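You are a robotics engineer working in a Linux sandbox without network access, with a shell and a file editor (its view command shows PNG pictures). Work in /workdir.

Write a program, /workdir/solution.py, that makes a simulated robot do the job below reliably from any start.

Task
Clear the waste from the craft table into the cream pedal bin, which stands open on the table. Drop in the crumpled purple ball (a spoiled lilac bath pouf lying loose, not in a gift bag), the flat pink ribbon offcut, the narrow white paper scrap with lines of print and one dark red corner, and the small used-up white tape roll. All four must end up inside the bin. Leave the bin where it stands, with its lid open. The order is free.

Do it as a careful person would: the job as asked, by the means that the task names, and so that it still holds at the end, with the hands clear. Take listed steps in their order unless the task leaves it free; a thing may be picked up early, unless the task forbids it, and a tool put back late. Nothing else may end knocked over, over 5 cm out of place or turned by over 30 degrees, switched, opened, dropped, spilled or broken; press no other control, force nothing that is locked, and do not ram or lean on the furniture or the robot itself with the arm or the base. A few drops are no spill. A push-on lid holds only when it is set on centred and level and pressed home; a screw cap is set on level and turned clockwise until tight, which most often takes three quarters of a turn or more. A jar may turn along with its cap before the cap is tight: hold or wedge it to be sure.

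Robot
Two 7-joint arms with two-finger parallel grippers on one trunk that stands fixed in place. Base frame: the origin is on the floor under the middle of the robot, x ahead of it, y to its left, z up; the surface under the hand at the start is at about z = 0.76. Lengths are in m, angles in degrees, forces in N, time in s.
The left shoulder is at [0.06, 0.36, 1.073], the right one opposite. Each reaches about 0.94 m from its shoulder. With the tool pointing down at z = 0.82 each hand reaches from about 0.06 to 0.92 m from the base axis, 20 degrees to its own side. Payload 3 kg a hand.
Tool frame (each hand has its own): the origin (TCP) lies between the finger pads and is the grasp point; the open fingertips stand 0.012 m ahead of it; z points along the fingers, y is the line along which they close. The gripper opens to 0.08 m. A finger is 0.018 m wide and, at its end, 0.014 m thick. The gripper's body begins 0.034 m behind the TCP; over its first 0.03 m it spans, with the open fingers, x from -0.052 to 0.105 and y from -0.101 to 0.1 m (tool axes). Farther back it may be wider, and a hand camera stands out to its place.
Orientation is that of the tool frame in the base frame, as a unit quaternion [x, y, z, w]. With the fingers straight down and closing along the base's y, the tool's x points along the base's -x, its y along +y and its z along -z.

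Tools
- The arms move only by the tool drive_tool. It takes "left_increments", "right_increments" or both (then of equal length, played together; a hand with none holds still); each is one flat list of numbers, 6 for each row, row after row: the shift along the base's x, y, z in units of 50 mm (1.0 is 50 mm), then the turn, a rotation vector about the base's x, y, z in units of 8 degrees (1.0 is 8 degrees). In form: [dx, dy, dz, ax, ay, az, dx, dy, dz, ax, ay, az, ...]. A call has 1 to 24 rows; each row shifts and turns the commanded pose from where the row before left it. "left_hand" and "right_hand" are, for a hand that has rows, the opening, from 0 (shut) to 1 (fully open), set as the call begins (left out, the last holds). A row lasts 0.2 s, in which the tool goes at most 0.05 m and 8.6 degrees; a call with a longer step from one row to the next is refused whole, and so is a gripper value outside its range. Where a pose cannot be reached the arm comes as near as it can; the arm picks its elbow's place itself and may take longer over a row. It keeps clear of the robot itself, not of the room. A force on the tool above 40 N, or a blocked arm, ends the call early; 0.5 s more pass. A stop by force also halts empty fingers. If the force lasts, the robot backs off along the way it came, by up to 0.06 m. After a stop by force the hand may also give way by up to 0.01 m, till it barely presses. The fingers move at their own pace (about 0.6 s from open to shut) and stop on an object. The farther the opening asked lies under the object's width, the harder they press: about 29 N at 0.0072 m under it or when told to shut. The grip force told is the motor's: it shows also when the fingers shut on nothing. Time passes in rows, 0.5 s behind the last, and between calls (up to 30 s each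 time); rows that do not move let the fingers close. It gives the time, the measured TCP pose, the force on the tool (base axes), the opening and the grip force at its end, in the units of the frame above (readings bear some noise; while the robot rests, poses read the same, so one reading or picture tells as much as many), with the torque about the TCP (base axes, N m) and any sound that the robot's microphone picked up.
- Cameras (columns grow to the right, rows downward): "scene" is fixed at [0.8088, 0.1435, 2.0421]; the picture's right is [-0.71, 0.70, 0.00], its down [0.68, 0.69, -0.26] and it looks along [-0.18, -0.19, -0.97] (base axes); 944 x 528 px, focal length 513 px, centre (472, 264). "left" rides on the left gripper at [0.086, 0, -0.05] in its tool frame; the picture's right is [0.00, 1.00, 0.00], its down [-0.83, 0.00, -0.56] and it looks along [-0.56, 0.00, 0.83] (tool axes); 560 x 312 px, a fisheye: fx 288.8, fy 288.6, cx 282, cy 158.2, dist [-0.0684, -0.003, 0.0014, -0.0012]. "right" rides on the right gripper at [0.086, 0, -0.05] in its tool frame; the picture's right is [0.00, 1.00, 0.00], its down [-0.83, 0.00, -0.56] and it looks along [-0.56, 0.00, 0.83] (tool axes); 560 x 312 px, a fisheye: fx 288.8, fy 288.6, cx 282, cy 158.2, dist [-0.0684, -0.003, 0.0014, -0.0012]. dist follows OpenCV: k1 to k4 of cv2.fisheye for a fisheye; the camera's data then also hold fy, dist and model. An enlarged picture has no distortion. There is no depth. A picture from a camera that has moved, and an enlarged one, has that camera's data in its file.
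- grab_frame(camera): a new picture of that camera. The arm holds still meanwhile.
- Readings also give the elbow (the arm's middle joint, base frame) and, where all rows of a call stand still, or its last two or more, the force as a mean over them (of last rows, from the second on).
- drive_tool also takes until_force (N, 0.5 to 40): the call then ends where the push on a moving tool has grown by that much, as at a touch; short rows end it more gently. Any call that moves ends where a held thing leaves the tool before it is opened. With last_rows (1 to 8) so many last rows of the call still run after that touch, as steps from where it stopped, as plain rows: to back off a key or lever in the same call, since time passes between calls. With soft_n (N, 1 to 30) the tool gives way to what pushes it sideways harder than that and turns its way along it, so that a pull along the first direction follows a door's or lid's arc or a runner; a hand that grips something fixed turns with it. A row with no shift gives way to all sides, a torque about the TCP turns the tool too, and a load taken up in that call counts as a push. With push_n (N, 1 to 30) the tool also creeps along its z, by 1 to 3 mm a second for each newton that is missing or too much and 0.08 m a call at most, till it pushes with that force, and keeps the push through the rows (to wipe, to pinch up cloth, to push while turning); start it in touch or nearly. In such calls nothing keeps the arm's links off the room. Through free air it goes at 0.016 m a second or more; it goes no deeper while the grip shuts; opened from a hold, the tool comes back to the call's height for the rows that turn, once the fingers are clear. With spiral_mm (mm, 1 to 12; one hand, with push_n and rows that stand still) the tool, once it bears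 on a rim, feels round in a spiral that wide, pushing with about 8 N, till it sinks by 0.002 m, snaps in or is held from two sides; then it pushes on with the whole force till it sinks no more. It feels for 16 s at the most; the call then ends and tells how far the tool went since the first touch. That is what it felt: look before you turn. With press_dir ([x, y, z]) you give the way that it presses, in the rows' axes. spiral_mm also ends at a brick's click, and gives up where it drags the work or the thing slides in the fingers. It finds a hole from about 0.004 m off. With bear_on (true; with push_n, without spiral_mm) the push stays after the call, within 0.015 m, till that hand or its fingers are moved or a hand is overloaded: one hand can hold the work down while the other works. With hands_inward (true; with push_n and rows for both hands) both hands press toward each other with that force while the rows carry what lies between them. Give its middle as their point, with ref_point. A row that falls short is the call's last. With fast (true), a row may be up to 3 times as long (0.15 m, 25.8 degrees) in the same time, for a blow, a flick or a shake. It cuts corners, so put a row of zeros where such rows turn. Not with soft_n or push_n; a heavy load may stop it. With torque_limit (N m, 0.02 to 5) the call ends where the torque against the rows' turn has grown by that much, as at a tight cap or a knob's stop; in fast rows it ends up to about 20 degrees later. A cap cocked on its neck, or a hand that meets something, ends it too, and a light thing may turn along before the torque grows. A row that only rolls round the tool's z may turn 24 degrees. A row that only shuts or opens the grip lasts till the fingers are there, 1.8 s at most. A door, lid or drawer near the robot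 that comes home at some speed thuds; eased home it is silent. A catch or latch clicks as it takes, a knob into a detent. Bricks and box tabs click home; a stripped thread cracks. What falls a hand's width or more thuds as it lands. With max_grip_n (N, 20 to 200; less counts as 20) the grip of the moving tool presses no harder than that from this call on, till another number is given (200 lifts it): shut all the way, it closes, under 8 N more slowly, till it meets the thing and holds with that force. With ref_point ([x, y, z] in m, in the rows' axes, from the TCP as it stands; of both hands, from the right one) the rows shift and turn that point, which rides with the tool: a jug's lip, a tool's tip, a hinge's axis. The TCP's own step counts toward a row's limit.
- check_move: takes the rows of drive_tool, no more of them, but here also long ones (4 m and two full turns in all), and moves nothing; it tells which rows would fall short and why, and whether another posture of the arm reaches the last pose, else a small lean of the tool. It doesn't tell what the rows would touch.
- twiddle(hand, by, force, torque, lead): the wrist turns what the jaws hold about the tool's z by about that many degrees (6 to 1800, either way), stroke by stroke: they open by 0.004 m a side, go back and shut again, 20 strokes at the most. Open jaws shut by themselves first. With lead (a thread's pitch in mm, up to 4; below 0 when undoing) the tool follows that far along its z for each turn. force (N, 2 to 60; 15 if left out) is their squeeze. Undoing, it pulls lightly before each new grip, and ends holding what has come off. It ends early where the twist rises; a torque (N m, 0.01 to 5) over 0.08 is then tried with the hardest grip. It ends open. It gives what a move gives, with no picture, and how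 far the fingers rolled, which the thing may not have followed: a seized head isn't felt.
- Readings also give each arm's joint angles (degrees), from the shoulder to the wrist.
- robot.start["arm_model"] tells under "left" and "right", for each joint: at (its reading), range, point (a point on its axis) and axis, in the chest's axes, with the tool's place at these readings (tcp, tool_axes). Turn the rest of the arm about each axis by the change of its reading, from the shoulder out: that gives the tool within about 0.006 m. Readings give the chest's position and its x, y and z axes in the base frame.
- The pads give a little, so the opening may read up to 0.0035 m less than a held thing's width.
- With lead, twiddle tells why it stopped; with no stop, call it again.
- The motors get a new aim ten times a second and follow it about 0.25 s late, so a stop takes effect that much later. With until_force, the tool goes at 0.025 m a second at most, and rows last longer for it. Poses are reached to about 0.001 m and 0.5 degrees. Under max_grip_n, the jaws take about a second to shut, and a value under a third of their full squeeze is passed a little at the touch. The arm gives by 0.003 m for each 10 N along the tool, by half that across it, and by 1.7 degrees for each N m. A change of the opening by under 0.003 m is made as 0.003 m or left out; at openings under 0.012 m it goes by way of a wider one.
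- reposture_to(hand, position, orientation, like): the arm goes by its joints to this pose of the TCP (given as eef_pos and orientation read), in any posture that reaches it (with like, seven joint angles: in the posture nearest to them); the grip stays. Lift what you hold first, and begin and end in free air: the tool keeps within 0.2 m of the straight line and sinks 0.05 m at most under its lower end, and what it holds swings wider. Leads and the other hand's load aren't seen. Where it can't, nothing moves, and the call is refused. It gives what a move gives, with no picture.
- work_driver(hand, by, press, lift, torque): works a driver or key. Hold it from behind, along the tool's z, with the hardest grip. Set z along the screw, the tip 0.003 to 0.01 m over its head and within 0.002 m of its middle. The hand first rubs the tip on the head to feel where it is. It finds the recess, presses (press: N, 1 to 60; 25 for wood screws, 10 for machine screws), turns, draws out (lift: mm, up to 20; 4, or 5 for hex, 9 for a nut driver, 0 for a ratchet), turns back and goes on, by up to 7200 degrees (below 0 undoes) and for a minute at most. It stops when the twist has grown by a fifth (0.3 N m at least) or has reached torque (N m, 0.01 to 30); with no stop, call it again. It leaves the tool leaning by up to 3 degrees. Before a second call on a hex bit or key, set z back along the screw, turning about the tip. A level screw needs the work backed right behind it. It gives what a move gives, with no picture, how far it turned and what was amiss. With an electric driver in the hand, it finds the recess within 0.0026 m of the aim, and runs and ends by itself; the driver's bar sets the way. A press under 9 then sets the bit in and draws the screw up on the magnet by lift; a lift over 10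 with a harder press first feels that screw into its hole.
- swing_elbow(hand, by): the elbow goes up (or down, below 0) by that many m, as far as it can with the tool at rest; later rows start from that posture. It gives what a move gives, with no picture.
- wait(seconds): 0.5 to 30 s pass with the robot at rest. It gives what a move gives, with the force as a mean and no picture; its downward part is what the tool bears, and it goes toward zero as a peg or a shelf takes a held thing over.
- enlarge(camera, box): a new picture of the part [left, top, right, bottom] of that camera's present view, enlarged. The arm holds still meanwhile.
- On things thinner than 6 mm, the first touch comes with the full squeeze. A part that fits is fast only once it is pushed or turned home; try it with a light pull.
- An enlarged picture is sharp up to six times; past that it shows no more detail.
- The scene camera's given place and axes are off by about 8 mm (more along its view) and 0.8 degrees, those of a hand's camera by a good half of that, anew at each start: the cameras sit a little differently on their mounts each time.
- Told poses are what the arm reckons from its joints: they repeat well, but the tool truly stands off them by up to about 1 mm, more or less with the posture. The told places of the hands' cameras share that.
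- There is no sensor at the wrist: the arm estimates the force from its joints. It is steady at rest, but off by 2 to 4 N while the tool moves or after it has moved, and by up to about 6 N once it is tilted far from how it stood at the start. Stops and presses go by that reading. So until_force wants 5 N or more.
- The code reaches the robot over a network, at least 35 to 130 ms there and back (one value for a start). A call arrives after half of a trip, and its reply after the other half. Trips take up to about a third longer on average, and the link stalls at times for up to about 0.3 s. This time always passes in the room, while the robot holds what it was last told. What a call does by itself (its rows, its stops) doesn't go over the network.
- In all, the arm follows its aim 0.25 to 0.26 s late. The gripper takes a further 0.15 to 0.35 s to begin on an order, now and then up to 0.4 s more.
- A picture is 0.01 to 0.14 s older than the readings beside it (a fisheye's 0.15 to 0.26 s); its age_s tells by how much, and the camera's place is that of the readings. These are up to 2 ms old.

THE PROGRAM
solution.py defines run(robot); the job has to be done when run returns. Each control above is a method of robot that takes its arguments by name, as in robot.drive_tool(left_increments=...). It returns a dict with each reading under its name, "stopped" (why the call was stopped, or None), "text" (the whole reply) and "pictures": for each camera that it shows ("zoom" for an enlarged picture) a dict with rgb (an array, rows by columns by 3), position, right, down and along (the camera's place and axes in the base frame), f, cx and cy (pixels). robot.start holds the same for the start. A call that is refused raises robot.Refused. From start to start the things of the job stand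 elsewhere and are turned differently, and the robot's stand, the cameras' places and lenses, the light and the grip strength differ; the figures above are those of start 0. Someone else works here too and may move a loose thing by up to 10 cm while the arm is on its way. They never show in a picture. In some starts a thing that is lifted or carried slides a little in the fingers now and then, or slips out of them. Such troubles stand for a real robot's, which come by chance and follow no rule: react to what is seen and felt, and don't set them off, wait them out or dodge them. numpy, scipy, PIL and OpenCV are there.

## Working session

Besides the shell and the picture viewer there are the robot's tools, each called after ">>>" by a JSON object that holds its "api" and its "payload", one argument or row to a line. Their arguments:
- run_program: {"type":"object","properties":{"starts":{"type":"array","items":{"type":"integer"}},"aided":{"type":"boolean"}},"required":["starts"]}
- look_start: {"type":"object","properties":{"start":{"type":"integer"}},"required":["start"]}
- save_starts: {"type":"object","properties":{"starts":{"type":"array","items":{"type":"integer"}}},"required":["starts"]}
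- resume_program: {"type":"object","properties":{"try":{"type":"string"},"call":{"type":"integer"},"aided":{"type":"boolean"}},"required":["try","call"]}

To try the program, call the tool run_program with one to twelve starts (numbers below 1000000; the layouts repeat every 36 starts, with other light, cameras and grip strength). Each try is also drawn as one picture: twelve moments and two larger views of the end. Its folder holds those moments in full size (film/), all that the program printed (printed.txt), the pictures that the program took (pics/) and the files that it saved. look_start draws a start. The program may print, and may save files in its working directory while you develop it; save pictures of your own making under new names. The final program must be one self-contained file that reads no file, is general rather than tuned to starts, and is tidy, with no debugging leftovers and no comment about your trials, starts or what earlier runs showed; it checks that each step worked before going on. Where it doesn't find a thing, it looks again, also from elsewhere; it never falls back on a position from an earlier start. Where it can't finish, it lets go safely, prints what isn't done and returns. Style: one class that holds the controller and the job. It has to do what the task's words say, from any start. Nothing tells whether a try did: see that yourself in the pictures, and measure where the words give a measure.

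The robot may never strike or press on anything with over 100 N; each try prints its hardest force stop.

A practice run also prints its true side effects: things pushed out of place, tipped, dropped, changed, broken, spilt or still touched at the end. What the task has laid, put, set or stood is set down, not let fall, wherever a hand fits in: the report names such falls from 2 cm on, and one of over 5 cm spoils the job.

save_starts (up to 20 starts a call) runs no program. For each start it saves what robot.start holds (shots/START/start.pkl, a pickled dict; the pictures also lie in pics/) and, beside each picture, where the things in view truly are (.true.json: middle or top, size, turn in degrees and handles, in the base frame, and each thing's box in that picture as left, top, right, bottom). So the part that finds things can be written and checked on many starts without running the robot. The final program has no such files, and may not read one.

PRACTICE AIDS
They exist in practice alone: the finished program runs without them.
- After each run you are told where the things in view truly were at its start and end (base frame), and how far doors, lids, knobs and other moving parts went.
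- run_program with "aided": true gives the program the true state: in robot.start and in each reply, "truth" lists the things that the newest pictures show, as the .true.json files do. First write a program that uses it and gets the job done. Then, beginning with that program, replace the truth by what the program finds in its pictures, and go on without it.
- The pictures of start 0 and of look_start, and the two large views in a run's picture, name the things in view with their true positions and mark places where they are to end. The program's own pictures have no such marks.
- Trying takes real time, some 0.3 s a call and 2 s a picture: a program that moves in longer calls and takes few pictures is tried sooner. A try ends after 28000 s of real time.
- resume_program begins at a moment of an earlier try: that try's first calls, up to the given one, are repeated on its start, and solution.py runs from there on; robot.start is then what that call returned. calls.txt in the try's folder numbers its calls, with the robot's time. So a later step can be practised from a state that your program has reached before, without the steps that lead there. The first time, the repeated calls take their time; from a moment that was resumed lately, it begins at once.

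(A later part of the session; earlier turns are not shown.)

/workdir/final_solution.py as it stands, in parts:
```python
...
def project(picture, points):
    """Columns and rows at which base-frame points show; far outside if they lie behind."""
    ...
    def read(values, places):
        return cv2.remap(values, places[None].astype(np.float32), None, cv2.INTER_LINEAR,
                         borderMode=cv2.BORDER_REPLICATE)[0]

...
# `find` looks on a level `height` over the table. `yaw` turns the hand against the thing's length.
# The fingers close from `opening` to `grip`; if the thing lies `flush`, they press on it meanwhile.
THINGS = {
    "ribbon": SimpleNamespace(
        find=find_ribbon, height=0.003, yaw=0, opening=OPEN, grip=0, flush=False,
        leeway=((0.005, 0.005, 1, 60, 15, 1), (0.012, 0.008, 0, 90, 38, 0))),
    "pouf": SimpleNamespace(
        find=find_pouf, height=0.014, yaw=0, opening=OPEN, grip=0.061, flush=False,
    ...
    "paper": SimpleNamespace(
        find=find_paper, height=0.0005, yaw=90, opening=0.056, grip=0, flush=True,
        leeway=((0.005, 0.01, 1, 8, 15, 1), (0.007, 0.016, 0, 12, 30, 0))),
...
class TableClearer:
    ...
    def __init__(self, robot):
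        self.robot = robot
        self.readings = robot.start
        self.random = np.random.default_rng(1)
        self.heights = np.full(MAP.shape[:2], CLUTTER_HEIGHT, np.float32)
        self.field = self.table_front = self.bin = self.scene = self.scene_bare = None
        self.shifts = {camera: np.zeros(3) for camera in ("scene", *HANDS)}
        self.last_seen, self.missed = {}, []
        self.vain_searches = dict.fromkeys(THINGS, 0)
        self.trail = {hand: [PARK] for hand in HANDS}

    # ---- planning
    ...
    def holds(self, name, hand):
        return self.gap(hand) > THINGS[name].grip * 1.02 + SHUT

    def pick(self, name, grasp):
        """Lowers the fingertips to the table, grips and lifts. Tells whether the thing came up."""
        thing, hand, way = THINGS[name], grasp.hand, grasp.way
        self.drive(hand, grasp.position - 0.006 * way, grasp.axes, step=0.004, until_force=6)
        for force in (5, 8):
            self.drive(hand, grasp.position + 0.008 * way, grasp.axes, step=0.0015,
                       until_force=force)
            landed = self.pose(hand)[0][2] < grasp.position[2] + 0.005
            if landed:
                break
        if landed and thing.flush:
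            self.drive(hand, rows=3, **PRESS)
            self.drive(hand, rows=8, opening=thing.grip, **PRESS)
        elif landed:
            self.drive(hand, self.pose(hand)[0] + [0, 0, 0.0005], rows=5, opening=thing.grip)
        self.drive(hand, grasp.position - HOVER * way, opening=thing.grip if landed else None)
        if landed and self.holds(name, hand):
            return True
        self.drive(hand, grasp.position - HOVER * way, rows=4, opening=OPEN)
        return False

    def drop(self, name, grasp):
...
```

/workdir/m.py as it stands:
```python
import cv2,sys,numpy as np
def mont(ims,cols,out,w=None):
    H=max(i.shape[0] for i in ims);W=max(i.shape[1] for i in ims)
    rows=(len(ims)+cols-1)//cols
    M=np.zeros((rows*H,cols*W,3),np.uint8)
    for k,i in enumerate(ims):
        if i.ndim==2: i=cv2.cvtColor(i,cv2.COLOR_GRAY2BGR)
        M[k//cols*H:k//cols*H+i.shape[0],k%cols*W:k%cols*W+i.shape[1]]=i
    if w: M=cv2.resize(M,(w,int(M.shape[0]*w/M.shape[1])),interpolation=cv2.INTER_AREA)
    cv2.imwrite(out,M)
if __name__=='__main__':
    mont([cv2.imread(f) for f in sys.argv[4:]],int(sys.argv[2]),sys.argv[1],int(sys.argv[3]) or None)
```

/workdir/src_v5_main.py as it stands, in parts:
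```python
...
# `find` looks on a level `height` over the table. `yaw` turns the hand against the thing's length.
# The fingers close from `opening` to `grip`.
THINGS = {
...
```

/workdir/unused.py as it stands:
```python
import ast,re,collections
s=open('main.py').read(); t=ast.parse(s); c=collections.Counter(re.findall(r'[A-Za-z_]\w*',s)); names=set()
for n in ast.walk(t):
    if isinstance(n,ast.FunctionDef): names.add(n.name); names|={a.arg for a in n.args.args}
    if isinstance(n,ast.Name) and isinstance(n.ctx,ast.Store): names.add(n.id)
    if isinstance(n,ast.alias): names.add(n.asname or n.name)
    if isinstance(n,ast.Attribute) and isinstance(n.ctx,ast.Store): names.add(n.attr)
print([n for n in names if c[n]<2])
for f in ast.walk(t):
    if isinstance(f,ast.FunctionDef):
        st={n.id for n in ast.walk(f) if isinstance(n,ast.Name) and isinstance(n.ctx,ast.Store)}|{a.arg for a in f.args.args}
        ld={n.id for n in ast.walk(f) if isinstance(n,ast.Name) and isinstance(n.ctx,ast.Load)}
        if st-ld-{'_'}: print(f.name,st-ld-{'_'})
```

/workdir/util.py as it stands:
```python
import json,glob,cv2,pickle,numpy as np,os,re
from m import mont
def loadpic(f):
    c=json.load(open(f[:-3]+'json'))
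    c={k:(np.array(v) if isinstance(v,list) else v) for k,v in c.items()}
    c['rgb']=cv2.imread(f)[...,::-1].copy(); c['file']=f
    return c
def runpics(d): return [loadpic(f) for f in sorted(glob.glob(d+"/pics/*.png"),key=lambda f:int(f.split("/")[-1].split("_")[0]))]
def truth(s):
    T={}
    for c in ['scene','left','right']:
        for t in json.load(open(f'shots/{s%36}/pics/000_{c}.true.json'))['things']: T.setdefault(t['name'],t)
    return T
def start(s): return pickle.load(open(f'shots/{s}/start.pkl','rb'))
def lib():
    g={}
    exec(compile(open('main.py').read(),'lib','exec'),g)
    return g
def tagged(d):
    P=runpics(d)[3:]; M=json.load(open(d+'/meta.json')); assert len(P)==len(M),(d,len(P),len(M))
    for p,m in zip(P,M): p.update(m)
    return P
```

>>> {"api": "resume_program", "payload": {
  "try": "025_start94",
  "call": 207
}}

```text
start 94: the program crashed; ended at 352 s after 39 calls; force stops 0; side effects: none; picture: runs/026_start94/film.png
truly, at the start (base frame, m): packed bath pouf middle [0.452, -0.221, 0.772], turned 0.0 degrees; pedal bin middle [0.383, 0.13, 0.932], turned -172.0 degrees; paper scrap middle [0.633, -0.252, 0.761], its own corners [[0.679, -0.216, 0.76], [0.574, -0.25, 0.76], [0.586, -0.288, 0.76], [0.691, -0.254, 0.76]], 100% lying open; ribbon offcut middle [0.64, -0.117, 0.762]; tape roll middle [0.598, 0.387, 0.769], turned 173.0 degrees; pedal bin lid middle [0.404, -0.016, 1.234], turned to 94.0 degrees (shut 0.0, open 94.0); empty gift bag back handle middle [0.415, -0.448, 1.007], turned -88.0 degrees
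truly, at the end (base frame, m): packed bath pouf middle [0.318, 0.095, 0.795], turned 146.0 degrees; pedal bin middle [0.383, 0.13, 0.932], turned -172.0 degrees; paper scrap middle [0.3, 0.138, 0.8], its own corners [[0.31, 0.172, 0.784], [0.327, 0.134, 0.829], [0.29, 0.122, 0.839], [0.272, 0.16, 0.787]], 50% lying open; ribbon offcut middle [0.401, 0.095, 0.788]; tape roll middle [0.369, 0.156, 0.793], turned 113.0 degrees
truly, parts that move: pedal bin lid turns from 0 (shut) to 94 (open) degrees: 94 at the start, 94 to 94 on the way, 94 at the end; spray button slides from 0 (shut) to 4 (open) mm: -0 at the start, -0 to -0 on the way, -0 at the end; turntable plate turns from 0 (shut) to 360 (open) degrees: 0 at the start, 0 to 0 on the way, 0 at the end; pedal turns from 0 (shut) to 6 (open) degrees: -0 at the start, -0 to -0 on the way, -0 at the end
stopped: None
Traceback (most recent call last):
  File "solution.py", line 1232, in run
    v=cheapest(views); print(J.travel(v.hand,v.joints))
                                      ^^^^^^
AttributeError: 'NoneType' object has no attribute 'hand'
```

>>> {"api": "resume_program", "payload": {
  "try": "025_start90",
  "call": 196
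}}

```text
start 90: the program crashed; ended at 334 s after 39 calls; force stops 0; side effects: none; picture: runs/027_start90/film.png
truly, at the start (base frame, m): packed bath pouf middle [0.402, -0.771, 0.772], turned 0.0 degrees; pedal bin middle [0.363, -0.242, 0.932], turned -13.0 degrees; paper scrap middle [0.583, -0.802, 0.761], its own corners [[0.629, -0.766, 0.76], [0.524, -0.8, 0.76], [0.536, -0.838, 0.76], [0.641, -0.804, 0.76]], 100% lying open; ribbon offcut middle [0.59, -0.667, 0.762]; tape roll middle [0.466, -0.047, 0.769], turned -11.0 degrees; pedal bin lid middle [0.397, -0.098, 1.234], turned to 94.0 degrees (shut 0.0, open 94.0)
truly, at the end (base frame, m): packed bath pouf middle [0.287, -0.221, 0.796], turned 177.0 degrees; pedal bin middle [0.363, -0.242, 0.932], turned -13.0 degrees; paper scrap middle [0.341, -0.152, 0.801], its own corners [[0.3, -0.151, 0.784], [0.344, -0.127, 0.832], [0.369, -0.158, 0.836], [0.32, -0.186, 0.784]], 60% lying open; tape roll middle [0.365, -0.245, 0.793], turned -163.0 degrees
truly, parts that move: pedal bin lid turns from 0 (shut) to 94 (open) degrees: 94 at the start, 94 to 94 on the way, 94 at the end; turntable plate turns from 0 (shut) to 360 (open) degrees: 0 at the start, 0 to 0 on the way, 0 at the end; pedal turns from 0 (shut) to 6 (open) degrees: -0 at the start, -0 to -0 on the way, -0 at the end
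stopped: None
Traceback (most recent call last):
  File "solution.py", line 1232, in run
    v=cheapest(views); print(J.travel(v.hand,v.joints))
                                      ^^^^^^
AttributeError: 'NoneType' object has no attribute 'hand'
```

```bash
cd /workdir; python - <<'E'
import cv2,glob,numpy as np
from util import *
g=lib(); globals().update(g)
c=(.363,-.242); ims=[]
for f in sorted(glob.glob('runs/027_start90/pics/*.png')):
    p=loadpic(f)
    u,v=[int(x) for x in project(p,np.r_[c,.85])]; h,w=p['rgb'].shape[:2]
    if 0<u<w and 0<v<h and np.linalg.norm(p['position'][:2]-c)<.45:
        r=int(p['f']*.2/(p['position'][2]-.85)); im=np.pad(p['rgb'][...,::-1],((r,r),(r,r),(0,0)))[v:v+2*r,u:u+2*r]
        ims.append(cv2.resize((255*(im/255.)**.55).astype(np.uint8),(320,320))); print(f,p['position'])
mont(ims[:8],4,'v/a.png')
E
cat > solution.py <<'E'
def run(robot):
    s=robot.start
    print(s.get('stopped'),[(s[h+'_eef_pos'],s[h+'_finger_gap']) for h in('right','left')])
E
```

```text
runs/027_start90/pics/232_scene.png [ 0.7521 -0.3401  2.0747]
runs/027_start90/pics/235_right.png [ 0.2825 -0.6688  1.5101]
runs/027_start90/pics/237_zoom.png [ 0.2825 -0.6687  1.5101]
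runs/027_start90/pics/240_right.png [ 0.4091 -0.397   1.514 ]
runs/027_start90/pics/242_zoom.png [ 0.4091 -0.3974  1.5139]
runs/027_start90/pics/245_right.png [ 0.3314 -0.1086  1.5115]
runs/027_start90/pics/246_zoom.png [ 0.3314 -0.1086  1.5115]
runs/027_start90/pics/247_zoom.png [ 0.3315 -0.1087  1.5115]
runs/027_start90/pics/265_left.png [0.3312 0.1097 1.5116]
runs/027_start90/pics/266_zoom.png [0.3317 0.1101 1.5112]
```

View /workdir/v/a.png

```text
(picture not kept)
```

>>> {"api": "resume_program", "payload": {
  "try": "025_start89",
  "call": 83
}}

```text
start 89: the program ran to its end; ended at 121 s after 0 calls; force stops 0; side effects: none; picture: runs/028_start89/film.png
truly, at the start (base frame, m): packed bath pouf middle [0.452, -0.021, 0.772], turned 0.0 degrees; pedal bin middle [0.388, 0.28, 0.932], turned -120.0 degrees; paper scrap middle [0.633, -0.052, 0.761], its own corners [[0.679, -0.016, 0.76], [0.574, -0.05, 0.76], [0.586, -0.088, 0.76], [0.691, -0.054, 0.76]], 100% lying open; ribbon offcut middle [0.64, 0.083, 0.762]; tape roll middle [0.523, 0.611, 0.769], turned -40.0 degrees; pedal bin lid middle [0.516, 0.206, 1.234], turned to 94.0 degrees (shut 0.0, open 94.0); empty gift bag back handle middle [0.415, -0.248, 1.007], turned -88.0 degrees; empty gift bag front handle middle [0.415, -0.281, 1.001], turned -90.0 degrees
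truly, at the end (base frame, m): packed bath pouf middle [0.452, -0.021, 0.772], turned 0.0 degrees; pedal bin middle [0.388, 0.28, 0.932], turned -120.0 degrees; paper scrap middle [0.633, -0.052, 0.761], its own corners [[0.679, -0.016, 0.76], [0.574, -0.05, 0.76], [0.586, -0.088, 0.76], [0.691, -0.054, 0.76]], 100% lying open; ribbon offcut middle [0.647, 0.075, 0.763]; tape roll middle [0.523, 0.611, 0.769], turned -40.0 degrees; tape backing middle [0.627, 0.207, 0.76], its own corners [[0.63, 0.234, 0.76], [0.603, 0.22, 0.76], [0.624, 0.181, 0.76], [0.651, 0.195, 0.76]], 100% lying open; soap box middle [0.665, -0.106, 0.79], turned -164.0 degrees; small craft mat middle [0.767, -0.065, 0.761], turned -170.0 degrees; cellophane sleeve middle [0.724, 0.288, 0.76], its own corners [[0.84, 0.303, 0.76], [0.672, 0.392, 0.76], [0.608, 0.273, 0.76], [0.776, 0.184, 0.76]], 100% lying open; turntable plate middle [0.868, 0.011, 0.813], turned to 0.0 degrees (shut 0.0, open 360.0); paint pen cap middle [0.644, -0.17, 0.921], turned -90.0 degrees; paint pen middle [0.648, -0.179, 0.87], turned -90.0 degrees; turntable middle [0.868, 0.011, 0.782], turned -90.0 degrees; leaflet middle [0.728, 0.3, 0.762], its own corners [[0.819, 0.311, 0.761], [0.687, 0.382, 0.761], [0.637, 0.289, 0.761], [0.769, 0.218, 0.761]], 100% lying open; tape backing middle [0.574, 0.314, 0.76], its own corners [[0.61, 0.334, 0.76], [0.536, 0.33, 0.76], [0.538, 0.294, 0.76], [0.613, 0.298, 0.76]], 100% lying open; leaflet middle [0.726, 0.304, 0.761], its own corners [[0.816, 0.323, 0.76], [0.678, 0.382, 0.76], [0.637, 0.285, 0.76], [0.774, 0.226, 0.76]], 100% lying open
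truly, parts that move: pedal bin lid turns from 0 (shut) to 94 (open) degrees: 94 at the start, 94 to 94 on the way, 94 at the end; spray button slides from 0 (shut) to 4 (open) mm: -0 at the start, -0 to -0 on the way, -0 at the end; turntable plate turns from 0 (shut) to 360 (open) degrees: 0 at the start, 0 to 0 on the way, 0 at the end
None [([0.6314, 0.0773, 0.8582], 0.0), ([0.1031, 0.5987, 1.4908], 0.08)]
```

>>> {"api": "resume_program", "payload": {
  "try": "025_start89",
  "call": 111
}}

```text
start 89: the program ran to its end; ended at 174 s after 0 calls; force stops 0; side effects: none; picture: runs/029_start89/film.png
truly, at the start (base frame, m): packed bath pouf middle [0.452, -0.021, 0.772], turned 0.0 degrees; pedal bin middle [0.388, 0.28, 0.932], turned -120.0 degrees; paper scrap middle [0.633, -0.052, 0.761], its own corners [[0.679, -0.016, 0.76], [0.574, -0.05, 0.76], [0.586, -0.088, 0.76], [0.691, -0.054, 0.76]], 100% lying open; ribbon offcut middle [0.64, 0.083, 0.762]; tape roll middle [0.523, 0.611, 0.769], turned -40.0 degrees; pedal bin lid middle [0.516, 0.206, 1.234], turned to 94.0 degrees (shut 0.0, open 94.0); empty gift bag back handle middle [0.415, -0.248, 1.007], turned -88.0 degrees; empty gift bag front handle middle [0.415, -0.281, 1.001], turned -90.0 degrees
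truly, at the end (base frame, m): packed bath pouf middle [0.452, -0.028, 0.772], turned -1.0 degrees; pedal bin middle [0.388, 0.28, 0.932], turned -120.0 degrees; paper scrap middle [0.633, -0.052, 0.761], its own corners [[0.679, -0.016, 0.76], [0.574, -0.05, 0.76], [0.586, -0.088, 0.76], [0.691, -0.054, 0.76]], 100% lying open; ribbon offcut middle [0.647, 0.075, 0.763]; tape roll middle [0.523, 0.611, 0.769], turned -40.0 degrees; water glass middle [0.3, -0.183, 0.813], turned -90.0 degrees; soap box middle [0.665, -0.106, 0.79], turned -164.0 degrees; empty gift bag middle [0.415, -0.265, 0.861]; paint pen middle [0.648, -0.179, 0.87], turned -90.0 degrees; paint pen cap middle [0.644, -0.17, 0.921], turned -90.0 degrees; paint pen middle [0.635, -0.214, 0.87], turned -90.0 degrees; pen cup middle [0.658, -0.204, 0.841], turned -90.0 degrees; paint pen cap middle [0.627, -0.218, 0.921], turned -90.0 degrees; paint pen middle [0.683, -0.193, 0.869], turned -89.0 degrees; empty gift bag back handle middle [0.415, -0.248, 1.007], turned -88.0 degrees; tape backing middle [0.627, 0.207, 0.76], its own corners [[0.63, 0.234, 0.76], [0.603, 0.22, 0.76], [0.624, 0.181, 0.76], [0.651, 0.195, 0.76]], 100% lying open
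truly, parts that move: pedal bin lid turns from 0 (shut) to 94 (open) degrees: 94 at the start, 94 to 94 on the way, 94 at the end; turntable plate turns from 0 (shut) to 360 (open) degrees: 0 at the start, 0 to 0 on the way, 0 at the end; spray button slides from 0 (shut) to 4 (open) mm: -0 at the start, -0 to -0 on the way, -0 at the end
stopped in row 4 (left hand): the held thing left the tool; the commanded pose is now the measured one [([0.102, -0.5993, 1.491], 0.08), ([0.4503, -0.0184, 0.8358], 0.0575)]
```

>>> {"api": "resume_program", "payload": {
  "try": "025_start91",
  "call": 96
}}

```text
start 91: the program ran to its end; ended at 141 s after 0 calls; force stops 0; side effects: none; picture: runs/030_start91/film.png
truly, at the start (base frame, m): packed bath pouf middle [0.602, -0.271, 0.772], turned 0.0 degrees; pedal bin middle [0.503, 0.028, 0.932], turned 11.0 degrees; paper scrap middle [0.783, -0.302, 0.761], its own corners [[0.829, -0.266, 0.76], [0.724, -0.3, 0.76], [0.736, -0.338, 0.76], [0.841, -0.304, 0.76]], 100% lying open; ribbon offcut middle [0.79, -0.167, 0.762]; tape roll middle [0.794, 0.341, 0.769], turned 34.0 degrees; pedal bin lid middle [0.474, 0.173, 1.234], turned to 94.0 degrees (shut 0.0, open 94.0)
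truly, at the end (base frame, m): packed bath pouf middle [0.617, -0.307, 0.772], turned 9.0 degrees; pedal bin middle [0.503, 0.028, 0.932], turned 11.0 degrees; paper scrap middle [0.783, -0.302, 0.761], its own corners [[0.829, -0.266, 0.76], [0.724, -0.3, 0.76], [0.736, -0.338, 0.76], [0.841, -0.304, 0.76]], 100% lying open; tape roll middle [0.794, 0.341, 0.769], turned 34.0 degrees; pedal middle [0.532, -0.119, 0.799], turned to -0.0 degrees (shut 0.0, open 6.0); water glass middle [0.45, -0.433, 0.813], turned -90.0 degrees; soap box middle [0.815, -0.356, 0.79], turned -164.0 degrees; empty gift bag middle [0.565, -0.515, 0.861]; paint pen cap middle [0.794, -0.421, 0.921], turned -90.0 degrees; paint pen middle [0.785, -0.464, 0.87], turned -90.0 degrees; paint pen cap middle [0.777, -0.468, 0.921], turned -90.0 degrees; pen cup middle [0.808, -0.454, 0.841], turned -90.0 degrees; empty gift bag back handle middle [0.565, -0.498, 1.007], turned -88.0 degrees; paint pen middle [0.833, -0.443, 0.869], turned -89.0 degrees; paint pen middle [0.819, -0.479, 0.87], turned -90.0 degrees; tape backing middle [0.777, -0.043, 0.76], its own corners [[0.78, -0.016, 0.76], [0.753, -0.03, 0.76], [0.774, -0.07, 0.76], [0.801, -0.056, 0.76]], 100% lying open
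truly, parts that move: pedal bin lid turns from 0 (shut) to 94 (open) degrees: 94 at the start, 94 to 94 on the way, 94 at the end; spray button slides from 0 (shut) to 4 (open) mm: -0 at the start, -0 to -0 on the way, -0 at the end; pedal turns from 0 (shut) to 6 (open) degrees: -0 at the start, -0 to -0 on the way, -0 at the end; turntable plate turns from 0 (shut) to 360 (open) degrees: 0 at the start, 0 to 0 on the way, 0 at the end
stopped in row 5 (right hand): the held thing left the tool; the commanded pose is now the measured one [([0.6023, -0.2677, 0.8568], 0.0574), ([0.1025, 0.5992, 1.4909], 0.08)]
```

>>> {"api": "resume_program", "payload": {
  "try": "025_start91",
  "call": 150
}}

```text
start 91: the program ran to its end; ended at 237 s after 0 calls; force stops 0; side effects: none; picture: runs/031_start91/film.png
truly, at the start (base frame, m): packed bath pouf middle [0.602, -0.271, 0.772], turned 0.0 degrees; pedal bin middle [0.503, 0.028, 0.932], turned 11.0 degrees; paper scrap middle [0.783, -0.302, 0.761], its own corners [[0.829, -0.266, 0.76], [0.724, -0.3, 0.76], [0.736, -0.338, 0.76], [0.841, -0.304, 0.76]], 100% lying open; ribbon offcut middle [0.79, -0.167, 0.762]; tape roll middle [0.794, 0.341, 0.769], turned 34.0 degrees; pedal bin lid middle [0.474, 0.173, 1.234], turned to 94.0 degrees (shut 0.0, open 94.0)
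truly, at the end (base frame, m): packed bath pouf middle [0.602, -0.276, 0.772], turned -9.0 degrees; pedal bin middle [0.503, 0.028, 0.932], turned 11.0 degrees; paper scrap middle [0.418, 0.008, 0.8], its own corners [[0.425, 0.039, 0.828], [0.452, -0.006, 0.784], [0.42, -0.03, 0.787], [0.392, 0.017, 0.833]], 60% lying open; tape roll middle [0.782, 0.345, 0.769], turned 32.0 degrees; peony gift bow middle [0.956, 0.564, 0.987], turned -88.0 degrees; peony gift bag front handle middle [0.976, 0.582, 1.017], turned -88.0 degrees; fern gift bow middle [0.803, 0.691, 0.986], turned -88.0 degrees; peony gift bag back handle middle [1.018, 0.594, 1.022], turned -92.0 degrees; fern gift bag front handle middle [0.821, 0.695, 1.003], turned -88.0 degrees; tulle frill middle [1.032, 0.547, 0.975]; fern gift bag back handle middle [0.867, 0.699, 1.009], turned -90.0 degrees; lilac gift bow middle [1.046, 0.596, 1.0], turned -89.0 degrees; lagoon gift bow middle [1.076, 0.365, 0.975], turned -86.0 degrees; tulle frill middle [0.889, 0.712, 0.972]; peony gift bag middle [0.99, 0.589, 0.861]; body mist bottle middle [0.85, 0.659, 0.855], turned -85.0 degrees
truly, parts that move: pedal bin lid turns from 0 (shut) to 94 (open) degrees: 94 at the start, 94 to 94 on the way, 94 at the end; pedal turns from 0 (shut) to 6 (open) degrees: -0 at the start, -0 to -0 on the way, -0 at the end
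None [([0.1026, -0.5992, 1.4903], 0.08), ([0.8213, 0.4658, 1.0555], 0.0348)]
```

>>> {"api": "resume_program", "payload": {
  "try": "025_start91",
  "call": 222
}}

```text
start 91: the program ran to its end; ended at 361 s after 0 calls; force stops 0; side effects: none; picture: runs/032_start91/film.png
truly, at the start (base frame, m): packed bath pouf middle [0.602, -0.271, 0.772], turned 0.0 degrees; pedal bin middle [0.503, 0.028, 0.932], turned 11.0 degrees; paper scrap middle [0.783, -0.302, 0.761], its own corners [[0.829, -0.266, 0.76], [0.724, -0.3, 0.76], [0.736, -0.338, 0.76], [0.841, -0.304, 0.76]], 100% lying open; ribbon offcut middle [0.79, -0.167, 0.762]; tape roll middle [0.794, 0.341, 0.769], turned 34.0 degrees; pedal bin lid middle [0.474, 0.173, 1.234], turned to 94.0 degrees (shut 0.0, open 94.0)
truly, at the end (base frame, m): packed bath pouf middle [0.601, -0.266, 0.772], turned 12.0 degrees; pedal bin middle [0.503, 0.028, 0.932], turned 11.0 degrees; paper scrap middle [0.418, 0.008, 0.8], its own corners [[0.425, 0.039, 0.828], [0.452, -0.006, 0.784], [0.42, -0.03, 0.787], [0.392, 0.017, 0.833]], 60% lying open; tape roll middle [0.782, 0.345, 0.769], turned 32.0 degrees; packed bath pouf middle [0.955, 0.577, 0.815], turned -80.0 degrees; body mist bottle middle [0.85, 0.659, 0.855], turned -85.0 degrees; peony gift bag middle [0.99, 0.589, 0.861]; body mist bottle middle [1.003, 0.555, 0.855], turned -80.0 degrees; fern gift bag middle [0.836, 0.701, 0.861]; curling ribbon middle [0.871, 0.344, 0.763]; curling ribbon coil middle [0.882, 0.338, 0.772]; packed bath pouf middle [0.796, 0.717, 0.815], turned -86.0 degrees; shower gel bottle middle [0.844, 0.733, 0.837], turned -83.0 degrees; curling ribbon coil middle [0.926, 0.257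, 0.779]; packed bath pouf middle [1.067, 0.361, 0.811], turned -85.0 degrees; shower gel bottle middle [1.109, 0.393, 0.837], turned -85.0 degrees
truly, parts that move: pedal bin lid turns from 0 (shut) to 94 (open) degrees: 94 at the start, 94 to 94 on the way, 94 at the end; spray button slides from 0 (shut) to 4 (open) mm: -0 at the start, -0 to -0 on the way, -0 at the end; pedal turns from 0 (shut) to 6 (open) degrees: -0 at the start, -0 to -0 on the way, -0 at the end
None [([0.1031, -0.5991, 1.4905], 0.08), ([0.8357, 0.5097, 0.8595], 0.0346)]
```

```bash
cd /workdir; cp final_solution.py solution.py; cmp solution.py runs/025_start84/solution.py && echo restored
```

```text
restored
```

```bash
cd /workdir; python - <<'E'
s=open('main.py').read()
s=s.replace("# The fingers close from `opening` to `grip`; if the thing lies `flush`, they press on it meanwhile.","# The fingers close from `opening` to `grip`.")
s=s.replace(" flush=False,","").replace(" flush=True,","")
s=s.replace("""        self.vain_searches = dict.fromkeys(THINGS, 0)
""","""        self.vain_searches = dict.fromkeys(THINGS, 0)
        self.flush = {"paper"}      # what lies so flat that the fingers press down as they pinch it
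""")
s=s.replace("if landed and thing.flush:","if landed and name in self.flush:")
s=s.replace("""        if landed and self.holds(name, hand):
            return True
""","""        if landed and self.holds(name, hand):
            return True
        if landed and not thing.grip:
            self.flush.add(name)
""")
open('main.py','w').write(s)
E
cp main.py solution.py; diff final_solution.py solution.py; awk 'length>100' solution.py; python unused.py; python -c "import solution"
```

```text
668c668
< # The fingers close from `opening` to `grip`; if the thing lies `flush`, they press on it meanwhile.
---
> # The fingers close from `opening` to `grip`.
671c671
<         find=find_ribbon, height=0.003, yaw=0, opening=OPEN, grip=0, flush=False,
---
>         find=find_ribbon, height=0.003, yaw=0, opening=OPEN, grip=0,
674c674
<         find=find_pouf, height=0.014, yaw=0, opening=OPEN, grip=0.061, flush=False,
---
>         find=find_pouf, height=0.014, yaw=0, opening=OPEN, grip=0.061,
677c677
<         find=find_paper, height=0.0005, yaw=90, opening=0.056, grip=0, flush=True,
---
>         find=find_paper, height=0.0005, yaw=90, opening=0.056, grip=0,
680c680
<         find=find_tape, height=0.018, yaw=0, opening=OPEN, grip=0.035, flush=False,
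---
>         find=find_tape, height=0.018, yaw=0, opening=OPEN, grip=0.035,
697a698
>         self.flush = {"paper"}      # what lies so flat that the fingers press down as they pinch it
1154c1155
<         if landed and thing.flush:
---
>         if landed and name in self.flush:
1161a1163,1164
>         if landed and not thing.grip:
>             self.flush.add(name)
['__init__']
```

>>> {"api": "run_program", "payload": {
  "starts": [96,97,98,99,100,101,102,103,104,105,106,107]
}}

```text
start 96: the program ran to its end; ended at 268 s after 180 calls; force stops 0; side effects: none; picture: runs/033_start96/film.png
truly, at the start (base frame, m): packed bath pouf middle [0.652, -0.321, 0.772], turned 0.0 degrees; pedal bin middle [0.576, 0.083, 0.932], turned 75.0 degrees; paper scrap middle [0.833, -0.352, 0.761], its own corners [[0.879, -0.316, 0.76], [0.774, -0.35, 0.76], [0.786, -0.388, 0.76], [0.891, -0.354, 0.76]], 100% lying open; ribbon offcut middle [0.84, -0.217, 0.762]; tape roll middle [0.825, 0.395, 0.769], turned 124.0 degrees; pedal bin lid middle [0.433, 0.121, 1.234], turned to 94.0 degrees (shut 0.0, open 94.0)
truly, at the end (base frame, m): packed bath pouf middle [0.511, 0.089, 0.796], turned -167.0 degrees; pedal bin middle [0.576, 0.083, 0.932], turned 75.0 degrees; paper scrap middle [0.628, 0.018, 0.8], its own corners [[0.619, 0.052, 0.784], [0.658, 0.034, 0.819], [0.639, 0.004, 0.837], [0.589, 0.026, 0.784]], 58% lying open; tape roll middle [0.588, 0.065, 0.793], turned -6.0 degrees
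truly, parts that move: pedal bin lid turns from 0 (shut) to 94 (open) degrees: 94 at the start, 94 to 94 on the way, 94 at the end; pedal turns from 0 (shut) to 6 (open) degrees: -0 at the start, -0 to -0 on the way, -0 at the end; turntable plate turns from 0 (shut) to 360 (open) degrees: 0 at the start, 0 to 0 on the way, 0 at the end
All four things were dropped into the bin, and none is seen on the table.

start 97: the program ran to its end; ended at 270 s after 179 calls; force stops 0; side effects: none; picture: runs/033_start97/film.png
truly, at the start (base frame, m): packed bath pouf middle [0.602, -0.371, 0.772], turned 0.0 degrees; pedal bin middle [0.556, -0.029, 0.932], turned 88.0 degrees; paper scrap middle [0.782, -0.402, 0.761], its own corners [[0.829, -0.366, 0.76], [0.724, -0.4, 0.76], [0.736, -0.438, 0.76], [0.841, -0.404, 0.76]], 100% lying open; ribbon offcut middle [0.79, -0.267, 0.762]; tape roll middle [0.701, 0.244, 0.769], turned 62.0 degrees; pedal bin lid middle [0.408, -0.025, 1.234], turned to 94.0 degrees (shut 0.0, open 94.0)
truly, at the end (base frame, m): packed bath pouf middle [0.54, -0.018, 0.796], turned 10.0 degrees; pedal bin middle [0.556, -0.029, 0.932], turned 88.0 degrees; paper scrap middle [0.585, -0.11, 0.8], its own corners [[0.543, -0.108, 0.808], [0.605, -0.071, 0.801], [0.628, -0.102, 0.811], [0.552, -0.146, 0.802]], 85% lying open; tape roll middle [0.648, -0.035, 0.806], turned 179.0 degrees
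truly, parts that move: pedal bin lid turns from 0 (shut) to 94 (open) degrees: 94 at the start, 94 to 94 on the way, 94 at the end; turntable plate turns from 0 (shut) to 360 (open) degrees: 0 at the start, 0 to 0 on the way, 0 at the end; pedal turns from 0 (shut) to 6 (open) degrees: -0 at the start, -0 to -0 on the way, -0 at the end
All four things were dropped into the bin, and none is seen on the table.

start 98: the program ran to its end; ended at 269 s after 185 calls; force stops 0; side effects: none; picture: runs/033_start98/film.png
truly, at the start (base frame, m): packed bath pouf middle [0.452, -0.421, 0.772], turned 0.0 degrees; pedal bin middle [0.442, 0.018, 0.932], turned -23.0 degrees; paper scrap middle [0.633, -0.452, 0.761], its own corners [[0.679, -0.416, 0.76], [0.574, -0.45, 0.76], [0.586, -0.488, 0.76], [0.691, -0.454, 0.76]], 100% lying open; ribbon offcut middle [0.64, -0.317, 0.762]; tape roll middle [0.616, 0.303, 0.769], turned -57.0 degrees; pedal bin lid middle [0.5, 0.154, 1.234], turned to 94.0 degrees (shut 0.0, open 94.0)
truly, at the end (base frame, m): packed bath pouf middle [0.468, -0.049, 0.796], turned -40.0 degrees; pedal bin middle [0.442, 0.018, 0.932], turned -23.0 degrees; paper scrap middle [0.417, 0.086, 0.802], its own corners [[0.45, 0.068, 0.785], [0.412, 0.067, 0.837], [0.391, 0.101, 0.835], [0.445, 0.108, 0.786]], 48% lying open; tape roll middle [0.443, 0.06, 0.799], turned -111.0 degrees
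truly, parts that move: pedal bin lid turns from 0 (shut) to 94 (open) degrees: 94 at the start, 94 to 94 on the way, 94 at the end; turntable plate turns from 0 (shut) to 360 (open) degrees: 0 at the start, 0 to 0 on the way, 0 at the end; pedal turns from 0 (shut) to 6 (open) degrees: -0 at the start, -0 to -0 on the way, -0 at the end
All four things were dropped into the bin, and none is seen on the table.

start 99: the program ran to its end; ended at 308 s after 206 calls; force stops 0; side effects: none; picture: runs/033_start99/film.png
truly, at the start (base frame, m): packed bath pouf middle [0.552, 0.079, 0.772], turned 0.0 degrees; pedal bin middle [0.515, 0.331, 0.932], turned -82.0 degrees; paper scrap middle [0.733, 0.048, 0.761], its own corners [[0.779, 0.084, 0.76], [0.674, 0.05, 0.76], [0.686, 0.012, 0.76], [0.791, 0.046, 0.76]], 100% lying open; ribbon offcut middle [0.74, 0.183, 0.762]; tape roll middle [0.633, 0.692, 0.769], turned 152.0 degrees; pedal bin lid middle [0.661, 0.352, 1.234], turned to 94.0 degrees (shut 0.0, open 94.0)
truly, at the end (base frame, m): packed bath pouf middle [0.528, 0.381, 0.796], turned -89.0 degrees; pedal bin middle [0.515, 0.331, 0.932], turned -82.0 degrees; tape roll middle [0.52, 0.3, 0.793], turned -26.0 degrees
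truly, parts that move: pedal bin lid turns from 0 (shut) to 94 (open) degrees: 94 at the start, 94 to 94 on the way, 94 at the end; spray button slides from 0 (shut) to 4 (open) mm: -0 at the start, -0 to -0 on the way, -0 at the end; turntable plate turns from 0 (shut) to 360 (open) degrees: 0 at the start, 0 to 0 on the way, 0 at the end; pedal turns from 0 (shut) to 6 (open) degrees: -0 at the start, -0 to -0 on the way, -0 at the end
All four things were dropped into the bin, and none is seen on the table.

start 100: the program ran to its end; ended at 306 s after 201 calls; force stops 1, the hardest at 40 N; side effects: none; picture: runs/033_start100/film.png
truly, at the start (base frame, m): packed bath pouf middle [0.452, -0.321, 0.772], turned 0.0 degrees; pedal bin middle [0.371, 0.029, 0.932], turned 170.0 degrees; paper scrap middle [0.633, -0.352, 0.761], its own corners [[0.679, -0.316, 0.76], [0.574, -0.35, 0.76], [0.586, -0.388, 0.76], [0.691, -0.354, 0.76]], 100% lying open; ribbon offcut middle [0.64, -0.217, 0.762]; tape roll middle [0.57, 0.403, 0.769], turned -70.0 degrees; pedal bin lid middle [0.346, -0.117, 1.234], turned to 94.0 degrees (shut 0.0, open 94.0); empty gift bag back handle middle [0.415, -0.548, 1.007], turned -88.0 degrees; empty gift bag front handle middle [0.415, -0.581, 1.001], turned -90.0 degrees
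truly, at the end (base frame, m): packed bath pouf middle [0.301, 0.024, 0.796], turned 25.0 degrees; pedal bin middle [0.371, 0.029, 0.932], turned 170.0 degrees; paper scrap middle [0.35, 0.001, 0.803], its own corners [[0.365, -0.038, 0.796], [0.325, 0.001, 0.835], [0.343, 0.035, 0.826], [0.39, -0.009, 0.784]], 66% lying open; tape roll middle [0.378, 0.037, 0.793], turned -39.0 degrees
truly, parts that move: pedal bin lid turns from 0 (shut) to 94 (open) degrees: 94 at the start, 94 to 94 on the way, 94 at the end; turntable plate turns from 0 (shut) to 360 (open) degrees: 0 at the start, 0 to 0 on the way, 0 at the end; pedal turns from 0 (shut) to 6 (open) degrees: -0 at the start, -0 to -0 on the way, -0 at the end
All four things were dropped into the bin, and none is seen on the table.

start 101: the program ran to its end; ended at 345 s after 223 calls; force stops 0; side effects: none; picture: runs/033_start101/film.png
truly, at the start (base frame, m): packed bath pouf middle [0.552, -0.071, 0.772], turned 0.0 degrees; pedal bin middle [0.499, 0.262, 0.932], turned -21.0 degrees; paper scrap middle [0.733, -0.102, 0.761], its own corners [[0.779, -0.066, 0.76], [0.674, -0.1, 0.76], [0.686, -0.138, 0.76], [0.791, -0.104, 0.76]], 100% lying open; ribbon offcut middle [0.74, 0.033, 0.762]; tape roll middle [0.771, 0.641, 0.769], turned -179.0 degrees; pedal bin lid middle [0.552, 0.4, 1.234], turned to 94.0 degrees (shut 0.0, open 94.0); empty gift bag back handle middle [0.515, -0.298, 1.007], turned -88.0 degrees; empty gift bag front handle middle [0.515, -0.331, 1.001], turned -90.0 degrees
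truly, at the end (base frame, m): packed bath pouf middle [0.498, 0.251, 0.796], turned 4.0 degrees; pedal bin middle [0.499, 0.262, 0.932], turned -21.0 degrees; paper scrap middle [0.437, 0.264, 0.801], its own corners [[0.439, 0.305, 0.784], [0.462, 0.261, 0.837], [0.435, 0.232, 0.837], [0.404, 0.287, 0.785]], 64% lying open; tape roll middle [0.435, 0.313, 0.794], turned -132.0 degrees
truly, parts that move: pedal bin lid turns from 0 (shut) to 94 (open) degrees: 94 at the start, 94 to 94 on the way, 94 at the end; spray button slides from 0 (shut) to 4 (open) mm: -0 at the start, -0 to -0 on the way, -0 at the end; turntable plate turns from 0 (shut) to 360 (open) degrees: 0 at the start, 0 to 0 on the way, 0 at the end; pedal turns from 0 (shut) to 6 (open) degrees: -0 at the start, -0 to -0 on the way, -0 at the end; printer lid turns from 0 (shut) to 105 (open) degrees: -0 at the start, -0 to -0 on the way, -0 at the end
All four things were dropped into the bin, and none is seen on the table.

start 102: the program ran to its end; ended at 294 s after 195 calls; force stops 0; side effects: none; picture: runs/033_start102/film.png
truly, at the start (base frame, m): packed bath pouf middle [0.552, -0.321, 0.772], turned 0.0 degrees; pedal bin middle [0.49, 0.026, 0.932], turned 146.0 degrees; paper scrap middle [0.733, -0.352, 0.761], its own corners [[0.779, -0.316, 0.76], [0.674, -0.35, 0.76], [0.686, -0.388, 0.76], [0.791, -0.354, 0.76]], 100% lying open; ribbon offcut middle [0.74, -0.217, 0.762]; tape roll middle [0.733, 0.426, 0.769], turned -178.0 degrees; pedal bin lid middle [0.406, -0.096, 1.234], turned to 94.0 degrees (shut 0.0, open 94.0); empty gift bag back handle middle [0.515, -0.548, 1.007], turned -88.0 degrees
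truly, at the end (base frame, m): packed bath pouf middle [0.488, -0.048, 0.795], turned 65.0 degrees; pedal bin middle [0.49, 0.026, 0.932], turned 146.0 degrees; paper scrap middle [0.433, 0.02, 0.793], its own corners [[0.4, 0.007, 0.784], [0.416, 0.041, 0.817], [0.435, 0.006, 0.82], [0.43, -0.019, 0.785]], 64% lying open; tape roll middle [0.46, 0.013, 0.798], turned 95.0 degrees
truly, parts that move: pedal bin lid turns from 0 (shut) to 94 (open) degrees: 94 at the start, 94 to 94 on the way, 94 at the end; turntable plate turns from 0 (shut) to 360 (open) degrees: 0 at the start, 0 to 0 on the way, 0 at the end; pedal turns from 0 (shut) to 6 (open) degrees: -0 at the start, -0 to -0 on the way, -0 at the end; spray button slides from 0 (shut) to 4 (open) mm: -0 at the start, -0 to -0 on the way, -0 at the end
All four things were dropped into the bin, and none is seen on the table.

start 103: the program ran to its end; ended at 380 s after 246 calls; force stops 0; side effects: none; picture: runs/033_start103/film.png
truly, at the start (base frame, m): packed bath pouf middle [0.602, 0.029, 0.772], turned 0.0 degrees; pedal bin middle [0.493, 0.277, 0.932], turned -171.0 degrees; paper scrap middle [0.783, -0.002, 0.761], its own corners [[0.829, 0.034, 0.76], [0.724, 0.0, 0.76], [0.736, -0.038, 0.76], [0.841, -0.004, 0.76]], 100% lying open; ribbon offcut middle [0.79, 0.133, 0.762]; tape roll middle [0.701, 0.646, 0.769], turned 78.0 degrees; pedal bin lid middle [0.516, 0.131, 1.234], turned to 94.0 degrees (shut 0.0, open 94.0); empty gift bag back handle middle [0.565, -0.198, 1.007], turned -88.0 degrees; empty gift bag front handle middle [0.565, -0.231, 1.001], turned -90.0 degrees
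truly, at the end (base frame, m): packed bath pouf middle [0.437, 0.219, 0.795], turned -128.0 degrees; pedal bin middle [0.493, 0.277, 0.932], turned -171.0 degrees; paper scrap middle [0.405, 0.299, 0.8], its own corners [[0.41, 0.33, 0.83], [0.439, 0.29, 0.784], [0.41, 0.263, 0.787], [0.381, 0.303, 0.836]], 57% lying open; tape roll middle [0.493, 0.279, 0.793], turned 59.0 degrees
truly, parts that move: pedal bin lid turns from 0 (shut) to 94 (open) degrees: 94 at the start, 94 to 94 on the way, 94 at the end; turntable plate turns from 0 (shut) to 360 (open) degrees: 0 at the start, 0 to 0 on the way, 0 at the end; pedal turns from 0 (shut) to 6 (open) degrees: -0 at the start, -0 to -0 on the way, -0 at the end
All four things were dropped into the bin, and none is seen on the table.

start 104: the program ran to its end; ended at 295 s after 202 calls; force stops 0; side effects: none; picture: runs/033_start104/film.png
truly, at the start (base frame, m): packed bath pouf middle [0.452, -0.421, 0.772], turned 0.0 degrees; pedal bin middle [0.405, 0.019, 0.932], turned 161.0 degrees; paper scrap middle [0.632, -0.452, 0.761], its own corners [[0.679, -0.416, 0.76], [0.574, -0.45, 0.76], [0.586, -0.488, 0.76], [0.691, -0.454, 0.76]], 100% lying open; ribbon offcut middle [0.64, -0.317, 0.762]; tape roll middle [0.554, 0.222, 0.769], turned -63.0 degrees; pedal bin lid middle [0.357, -0.121, 1.234], turned to 94.0 degrees (shut 0.0, open 94.0); empty gift bag back handle middle [0.415, -0.648, 1.007], turned -88.0 degrees
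truly, at the end (base frame, m): packed bath pouf middle [0.36, 0.079, 0.795], turned 130.0 degrees; pedal bin middle [0.405, 0.019, 0.932], turned 161.0 degrees; paper scrap middle [0.353, -0.041, 0.798], its own corners [[0.334, -0.003, 0.788], [0.387, -0.034, 0.82], [0.365, -0.067, 0.827], [0.309, -0.033, 0.784]], 70% lying open; ribbon offcut middle [0.394, -0.069, 0.791]; tape roll middle [0.406, 0.025, 0.793], turned 72.0 degrees
truly, parts that move: pedal bin lid turns from 0 (shut) to 94 (open) degrees: 94 at the start, 94 to 94 on the way, 94 at the end; turntable plate turns from 0 (shut) to 360 (open) degrees: 0 at the start, 0 to 0 on the way, 0 at the end; pedal turns from 0 (shut) to 6 (open) degrees: -0 at the start, -0 to -0 on the way, -0 at the end
All four things were dropped into the bin, and none is seen on the table.

start 105: the program ran to its end; ended at 332 s after 210 calls; force stops 0; side effects: none; picture: runs/033_start105/film.png
truly, at the start (base frame, m): packed bath pouf middle [0.502, -0.071, 0.772], turned 0.0 degrees; pedal bin middle [0.473, 0.191, 0.932], turned -28.0 degrees; paper scrap middle [0.683, -0.102, 0.761], its own corners [[0.729, -0.066, 0.76], [0.624, -0.1, 0.76], [0.636, -0.138, 0.76], [0.741, -0.104, 0.76]], 100% lying open; ribbon offcut middle [0.69, 0.033, 0.762]; tape roll middle [0.721, 0.596, 0.769], turned -105.0 degrees; pedal bin lid middle [0.543, 0.321, 1.234], turned to 94.0 degrees (shut 0.0, open 94.0); empty gift bag back handle middle [0.465, -0.298, 1.007], turned -88.0 degrees; empty gift bag front handle middle [0.465, -0.331, 1.001], turned -90.0 degrees
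truly, at the end (base frame, m): packed bath pouf middle [0.459, 0.136, 0.796], turned 97.0 degrees; pedal bin middle [0.473, 0.191, 0.932], turned -28.0 degrees; paper scrap middle [0.449, 0.191, 0.793], its own corners [[0.485, 0.179, 0.785], [0.445, 0.235, 0.785], [0.411, 0.214, 0.784], [0.459, 0.149, 0.786]], 79% lying open; ribbon offcut middle [0.392, 0.182, 0.787]; tape roll middle [0.478, 0.285, 0.805], turned 85.0 degrees
truly, parts that move: pedal bin lid turns from 0 (shut) to 94 (open) degrees: 94 at the start, 94 to 94 on the way, 94 at the end; turntable plate turns from 0 (shut) to 360 (open) degrees: 0 at the start, 0 to 0 on the way, 0 at the end; pedal turns from 0 (shut) to 6 (open) degrees: -0 at the start, -0 to -0 on the way, -0 at the end; spray button slides from 0 (shut) to 4 (open) mm: -0 at the start, -0 to -0 on the way, -0 at the end
All four things were dropped into the bin, and none is seen on the table.

start 106: the program ran to its end; ended at 303 s after 205 calls; force stops 0; side effects: none; picture: runs/033_start106/film.png
truly, at the start (base frame, m): packed bath pouf middle [0.552, -0.121, 0.772], turned 0.0 degrees; pedal bin middle [0.496, 0.13, 0.932], turned -28.0 degrees; paper scrap middle [0.733, -0.152, 0.761], its own corners [[0.779, -0.116, 0.76], [0.674, -0.15, 0.76], [0.686, -0.188, 0.76], [0.791, -0.154, 0.76]], 100% lying open; ribbon offcut middle [0.74, -0.017, 0.762]; tape roll middle [0.636, 0.663, 0.769], turned 67.0 degrees; pedal bin lid middle [0.566, 0.261, 1.234], turned to 94.0 degrees (shut 0.0, open 94.0); empty gift bag back handle middle [0.515, -0.348, 1.007], turned -88.0 degrees; empty gift bag front handle middle [0.515, -0.381, 1.001], turned -90.0 degrees
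truly, at the end (base frame, m): packed bath pouf middle [0.491, 0.118, 0.796], turned -14.0 degrees; pedal bin middle [0.496, 0.13, 0.932], turned -28.0 degrees; paper scrap middle [0.425, 0.094, 0.802], its own corners [[0.402, 0.115, 0.784], [0.438, 0.12, 0.832], [0.433, 0.082, 0.843], [0.397, 0.076, 0.785]], 47% lying open; tape roll middle [0.512, 0.193, 0.793], turned 27.0 degrees
truly, parts that move: pedal bin lid turns from 0 (shut) to 94 (open) degrees: 94 at the start, 94 to 94 on the way, 94 at the end; spray button slides from 0 (shut) to 4 (open) mm: -0 at the start, -0 to -0 on the way, -0 at the end; turntable plate turns from 0 (shut) to 360 (open) degrees: 0 at the start, 0 to 0 on the way, 0 at the end; pedal turns from 0 (shut) to 6 (open) degrees: -0 at the start, -0 to -0 on the way, -0 at the end
All four things were dropped into the bin, and none is seen on the table.

start 107: the program ran to its end; ended at 261 s after 181 calls; force stops 0; side effects: none; picture: runs/033_start107/film.png
truly, at the start (base frame, m): packed bath pouf middle [0.552, -0.321, 0.772], turned 0.0 degrees; pedal bin middle [0.478, 0.013, 0.932], turned -43.0 degrees; paper scrap middle [0.733, -0.352, 0.761], its own corners [[0.779, -0.316, 0.76], [0.674, -0.35, 0.76], [0.686, -0.388, 0.76], [0.791, -0.354, 0.76]], 100% lying open; ribbon offcut middle [0.74, -0.217, 0.762]; tape roll middle [0.713, 0.324, 0.769], turned -72.0 degrees; pedal bin lid middle [0.579, 0.121, 1.234], turned to 94.0 degrees (shut 0.0, open 94.0)
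truly, at the end (base frame, m): packed bath pouf middle [0.429, 0.071, 0.795], turned 142.0 degrees; pedal bin middle [0.478, 0.013, 0.932], turned -43.0 degrees; paper scrap middle [0.542, 0.048, 0.791], its own corners [[0.501, 0.048, 0.784], [0.562, 0.011, 0.785], [0.587, 0.043, 0.784], [0.518, 0.084, 0.786]], 84% lying open; ribbon offcut middle [0.536, -0.004, 0.79]; tape roll middle [0.473, 0.011, 0.793], turned -180.0 degrees
truly, parts that move: pedal bin lid turns from 0 (shut) to 94 (open) degrees: 94 at the start, 94 to 94 on the way, 94 at the end; turntable plate turns from 0 (shut) to 360 (open) degrees: 0 at the start, 0 to 0 on the way, 0 at the end; pedal turns from 0 (shut) to 6 (open) degrees: -0 at the start, -0 to -0 on the way, -0 at the end
All four things were dropped into the bin, and none is seen on the table.
```

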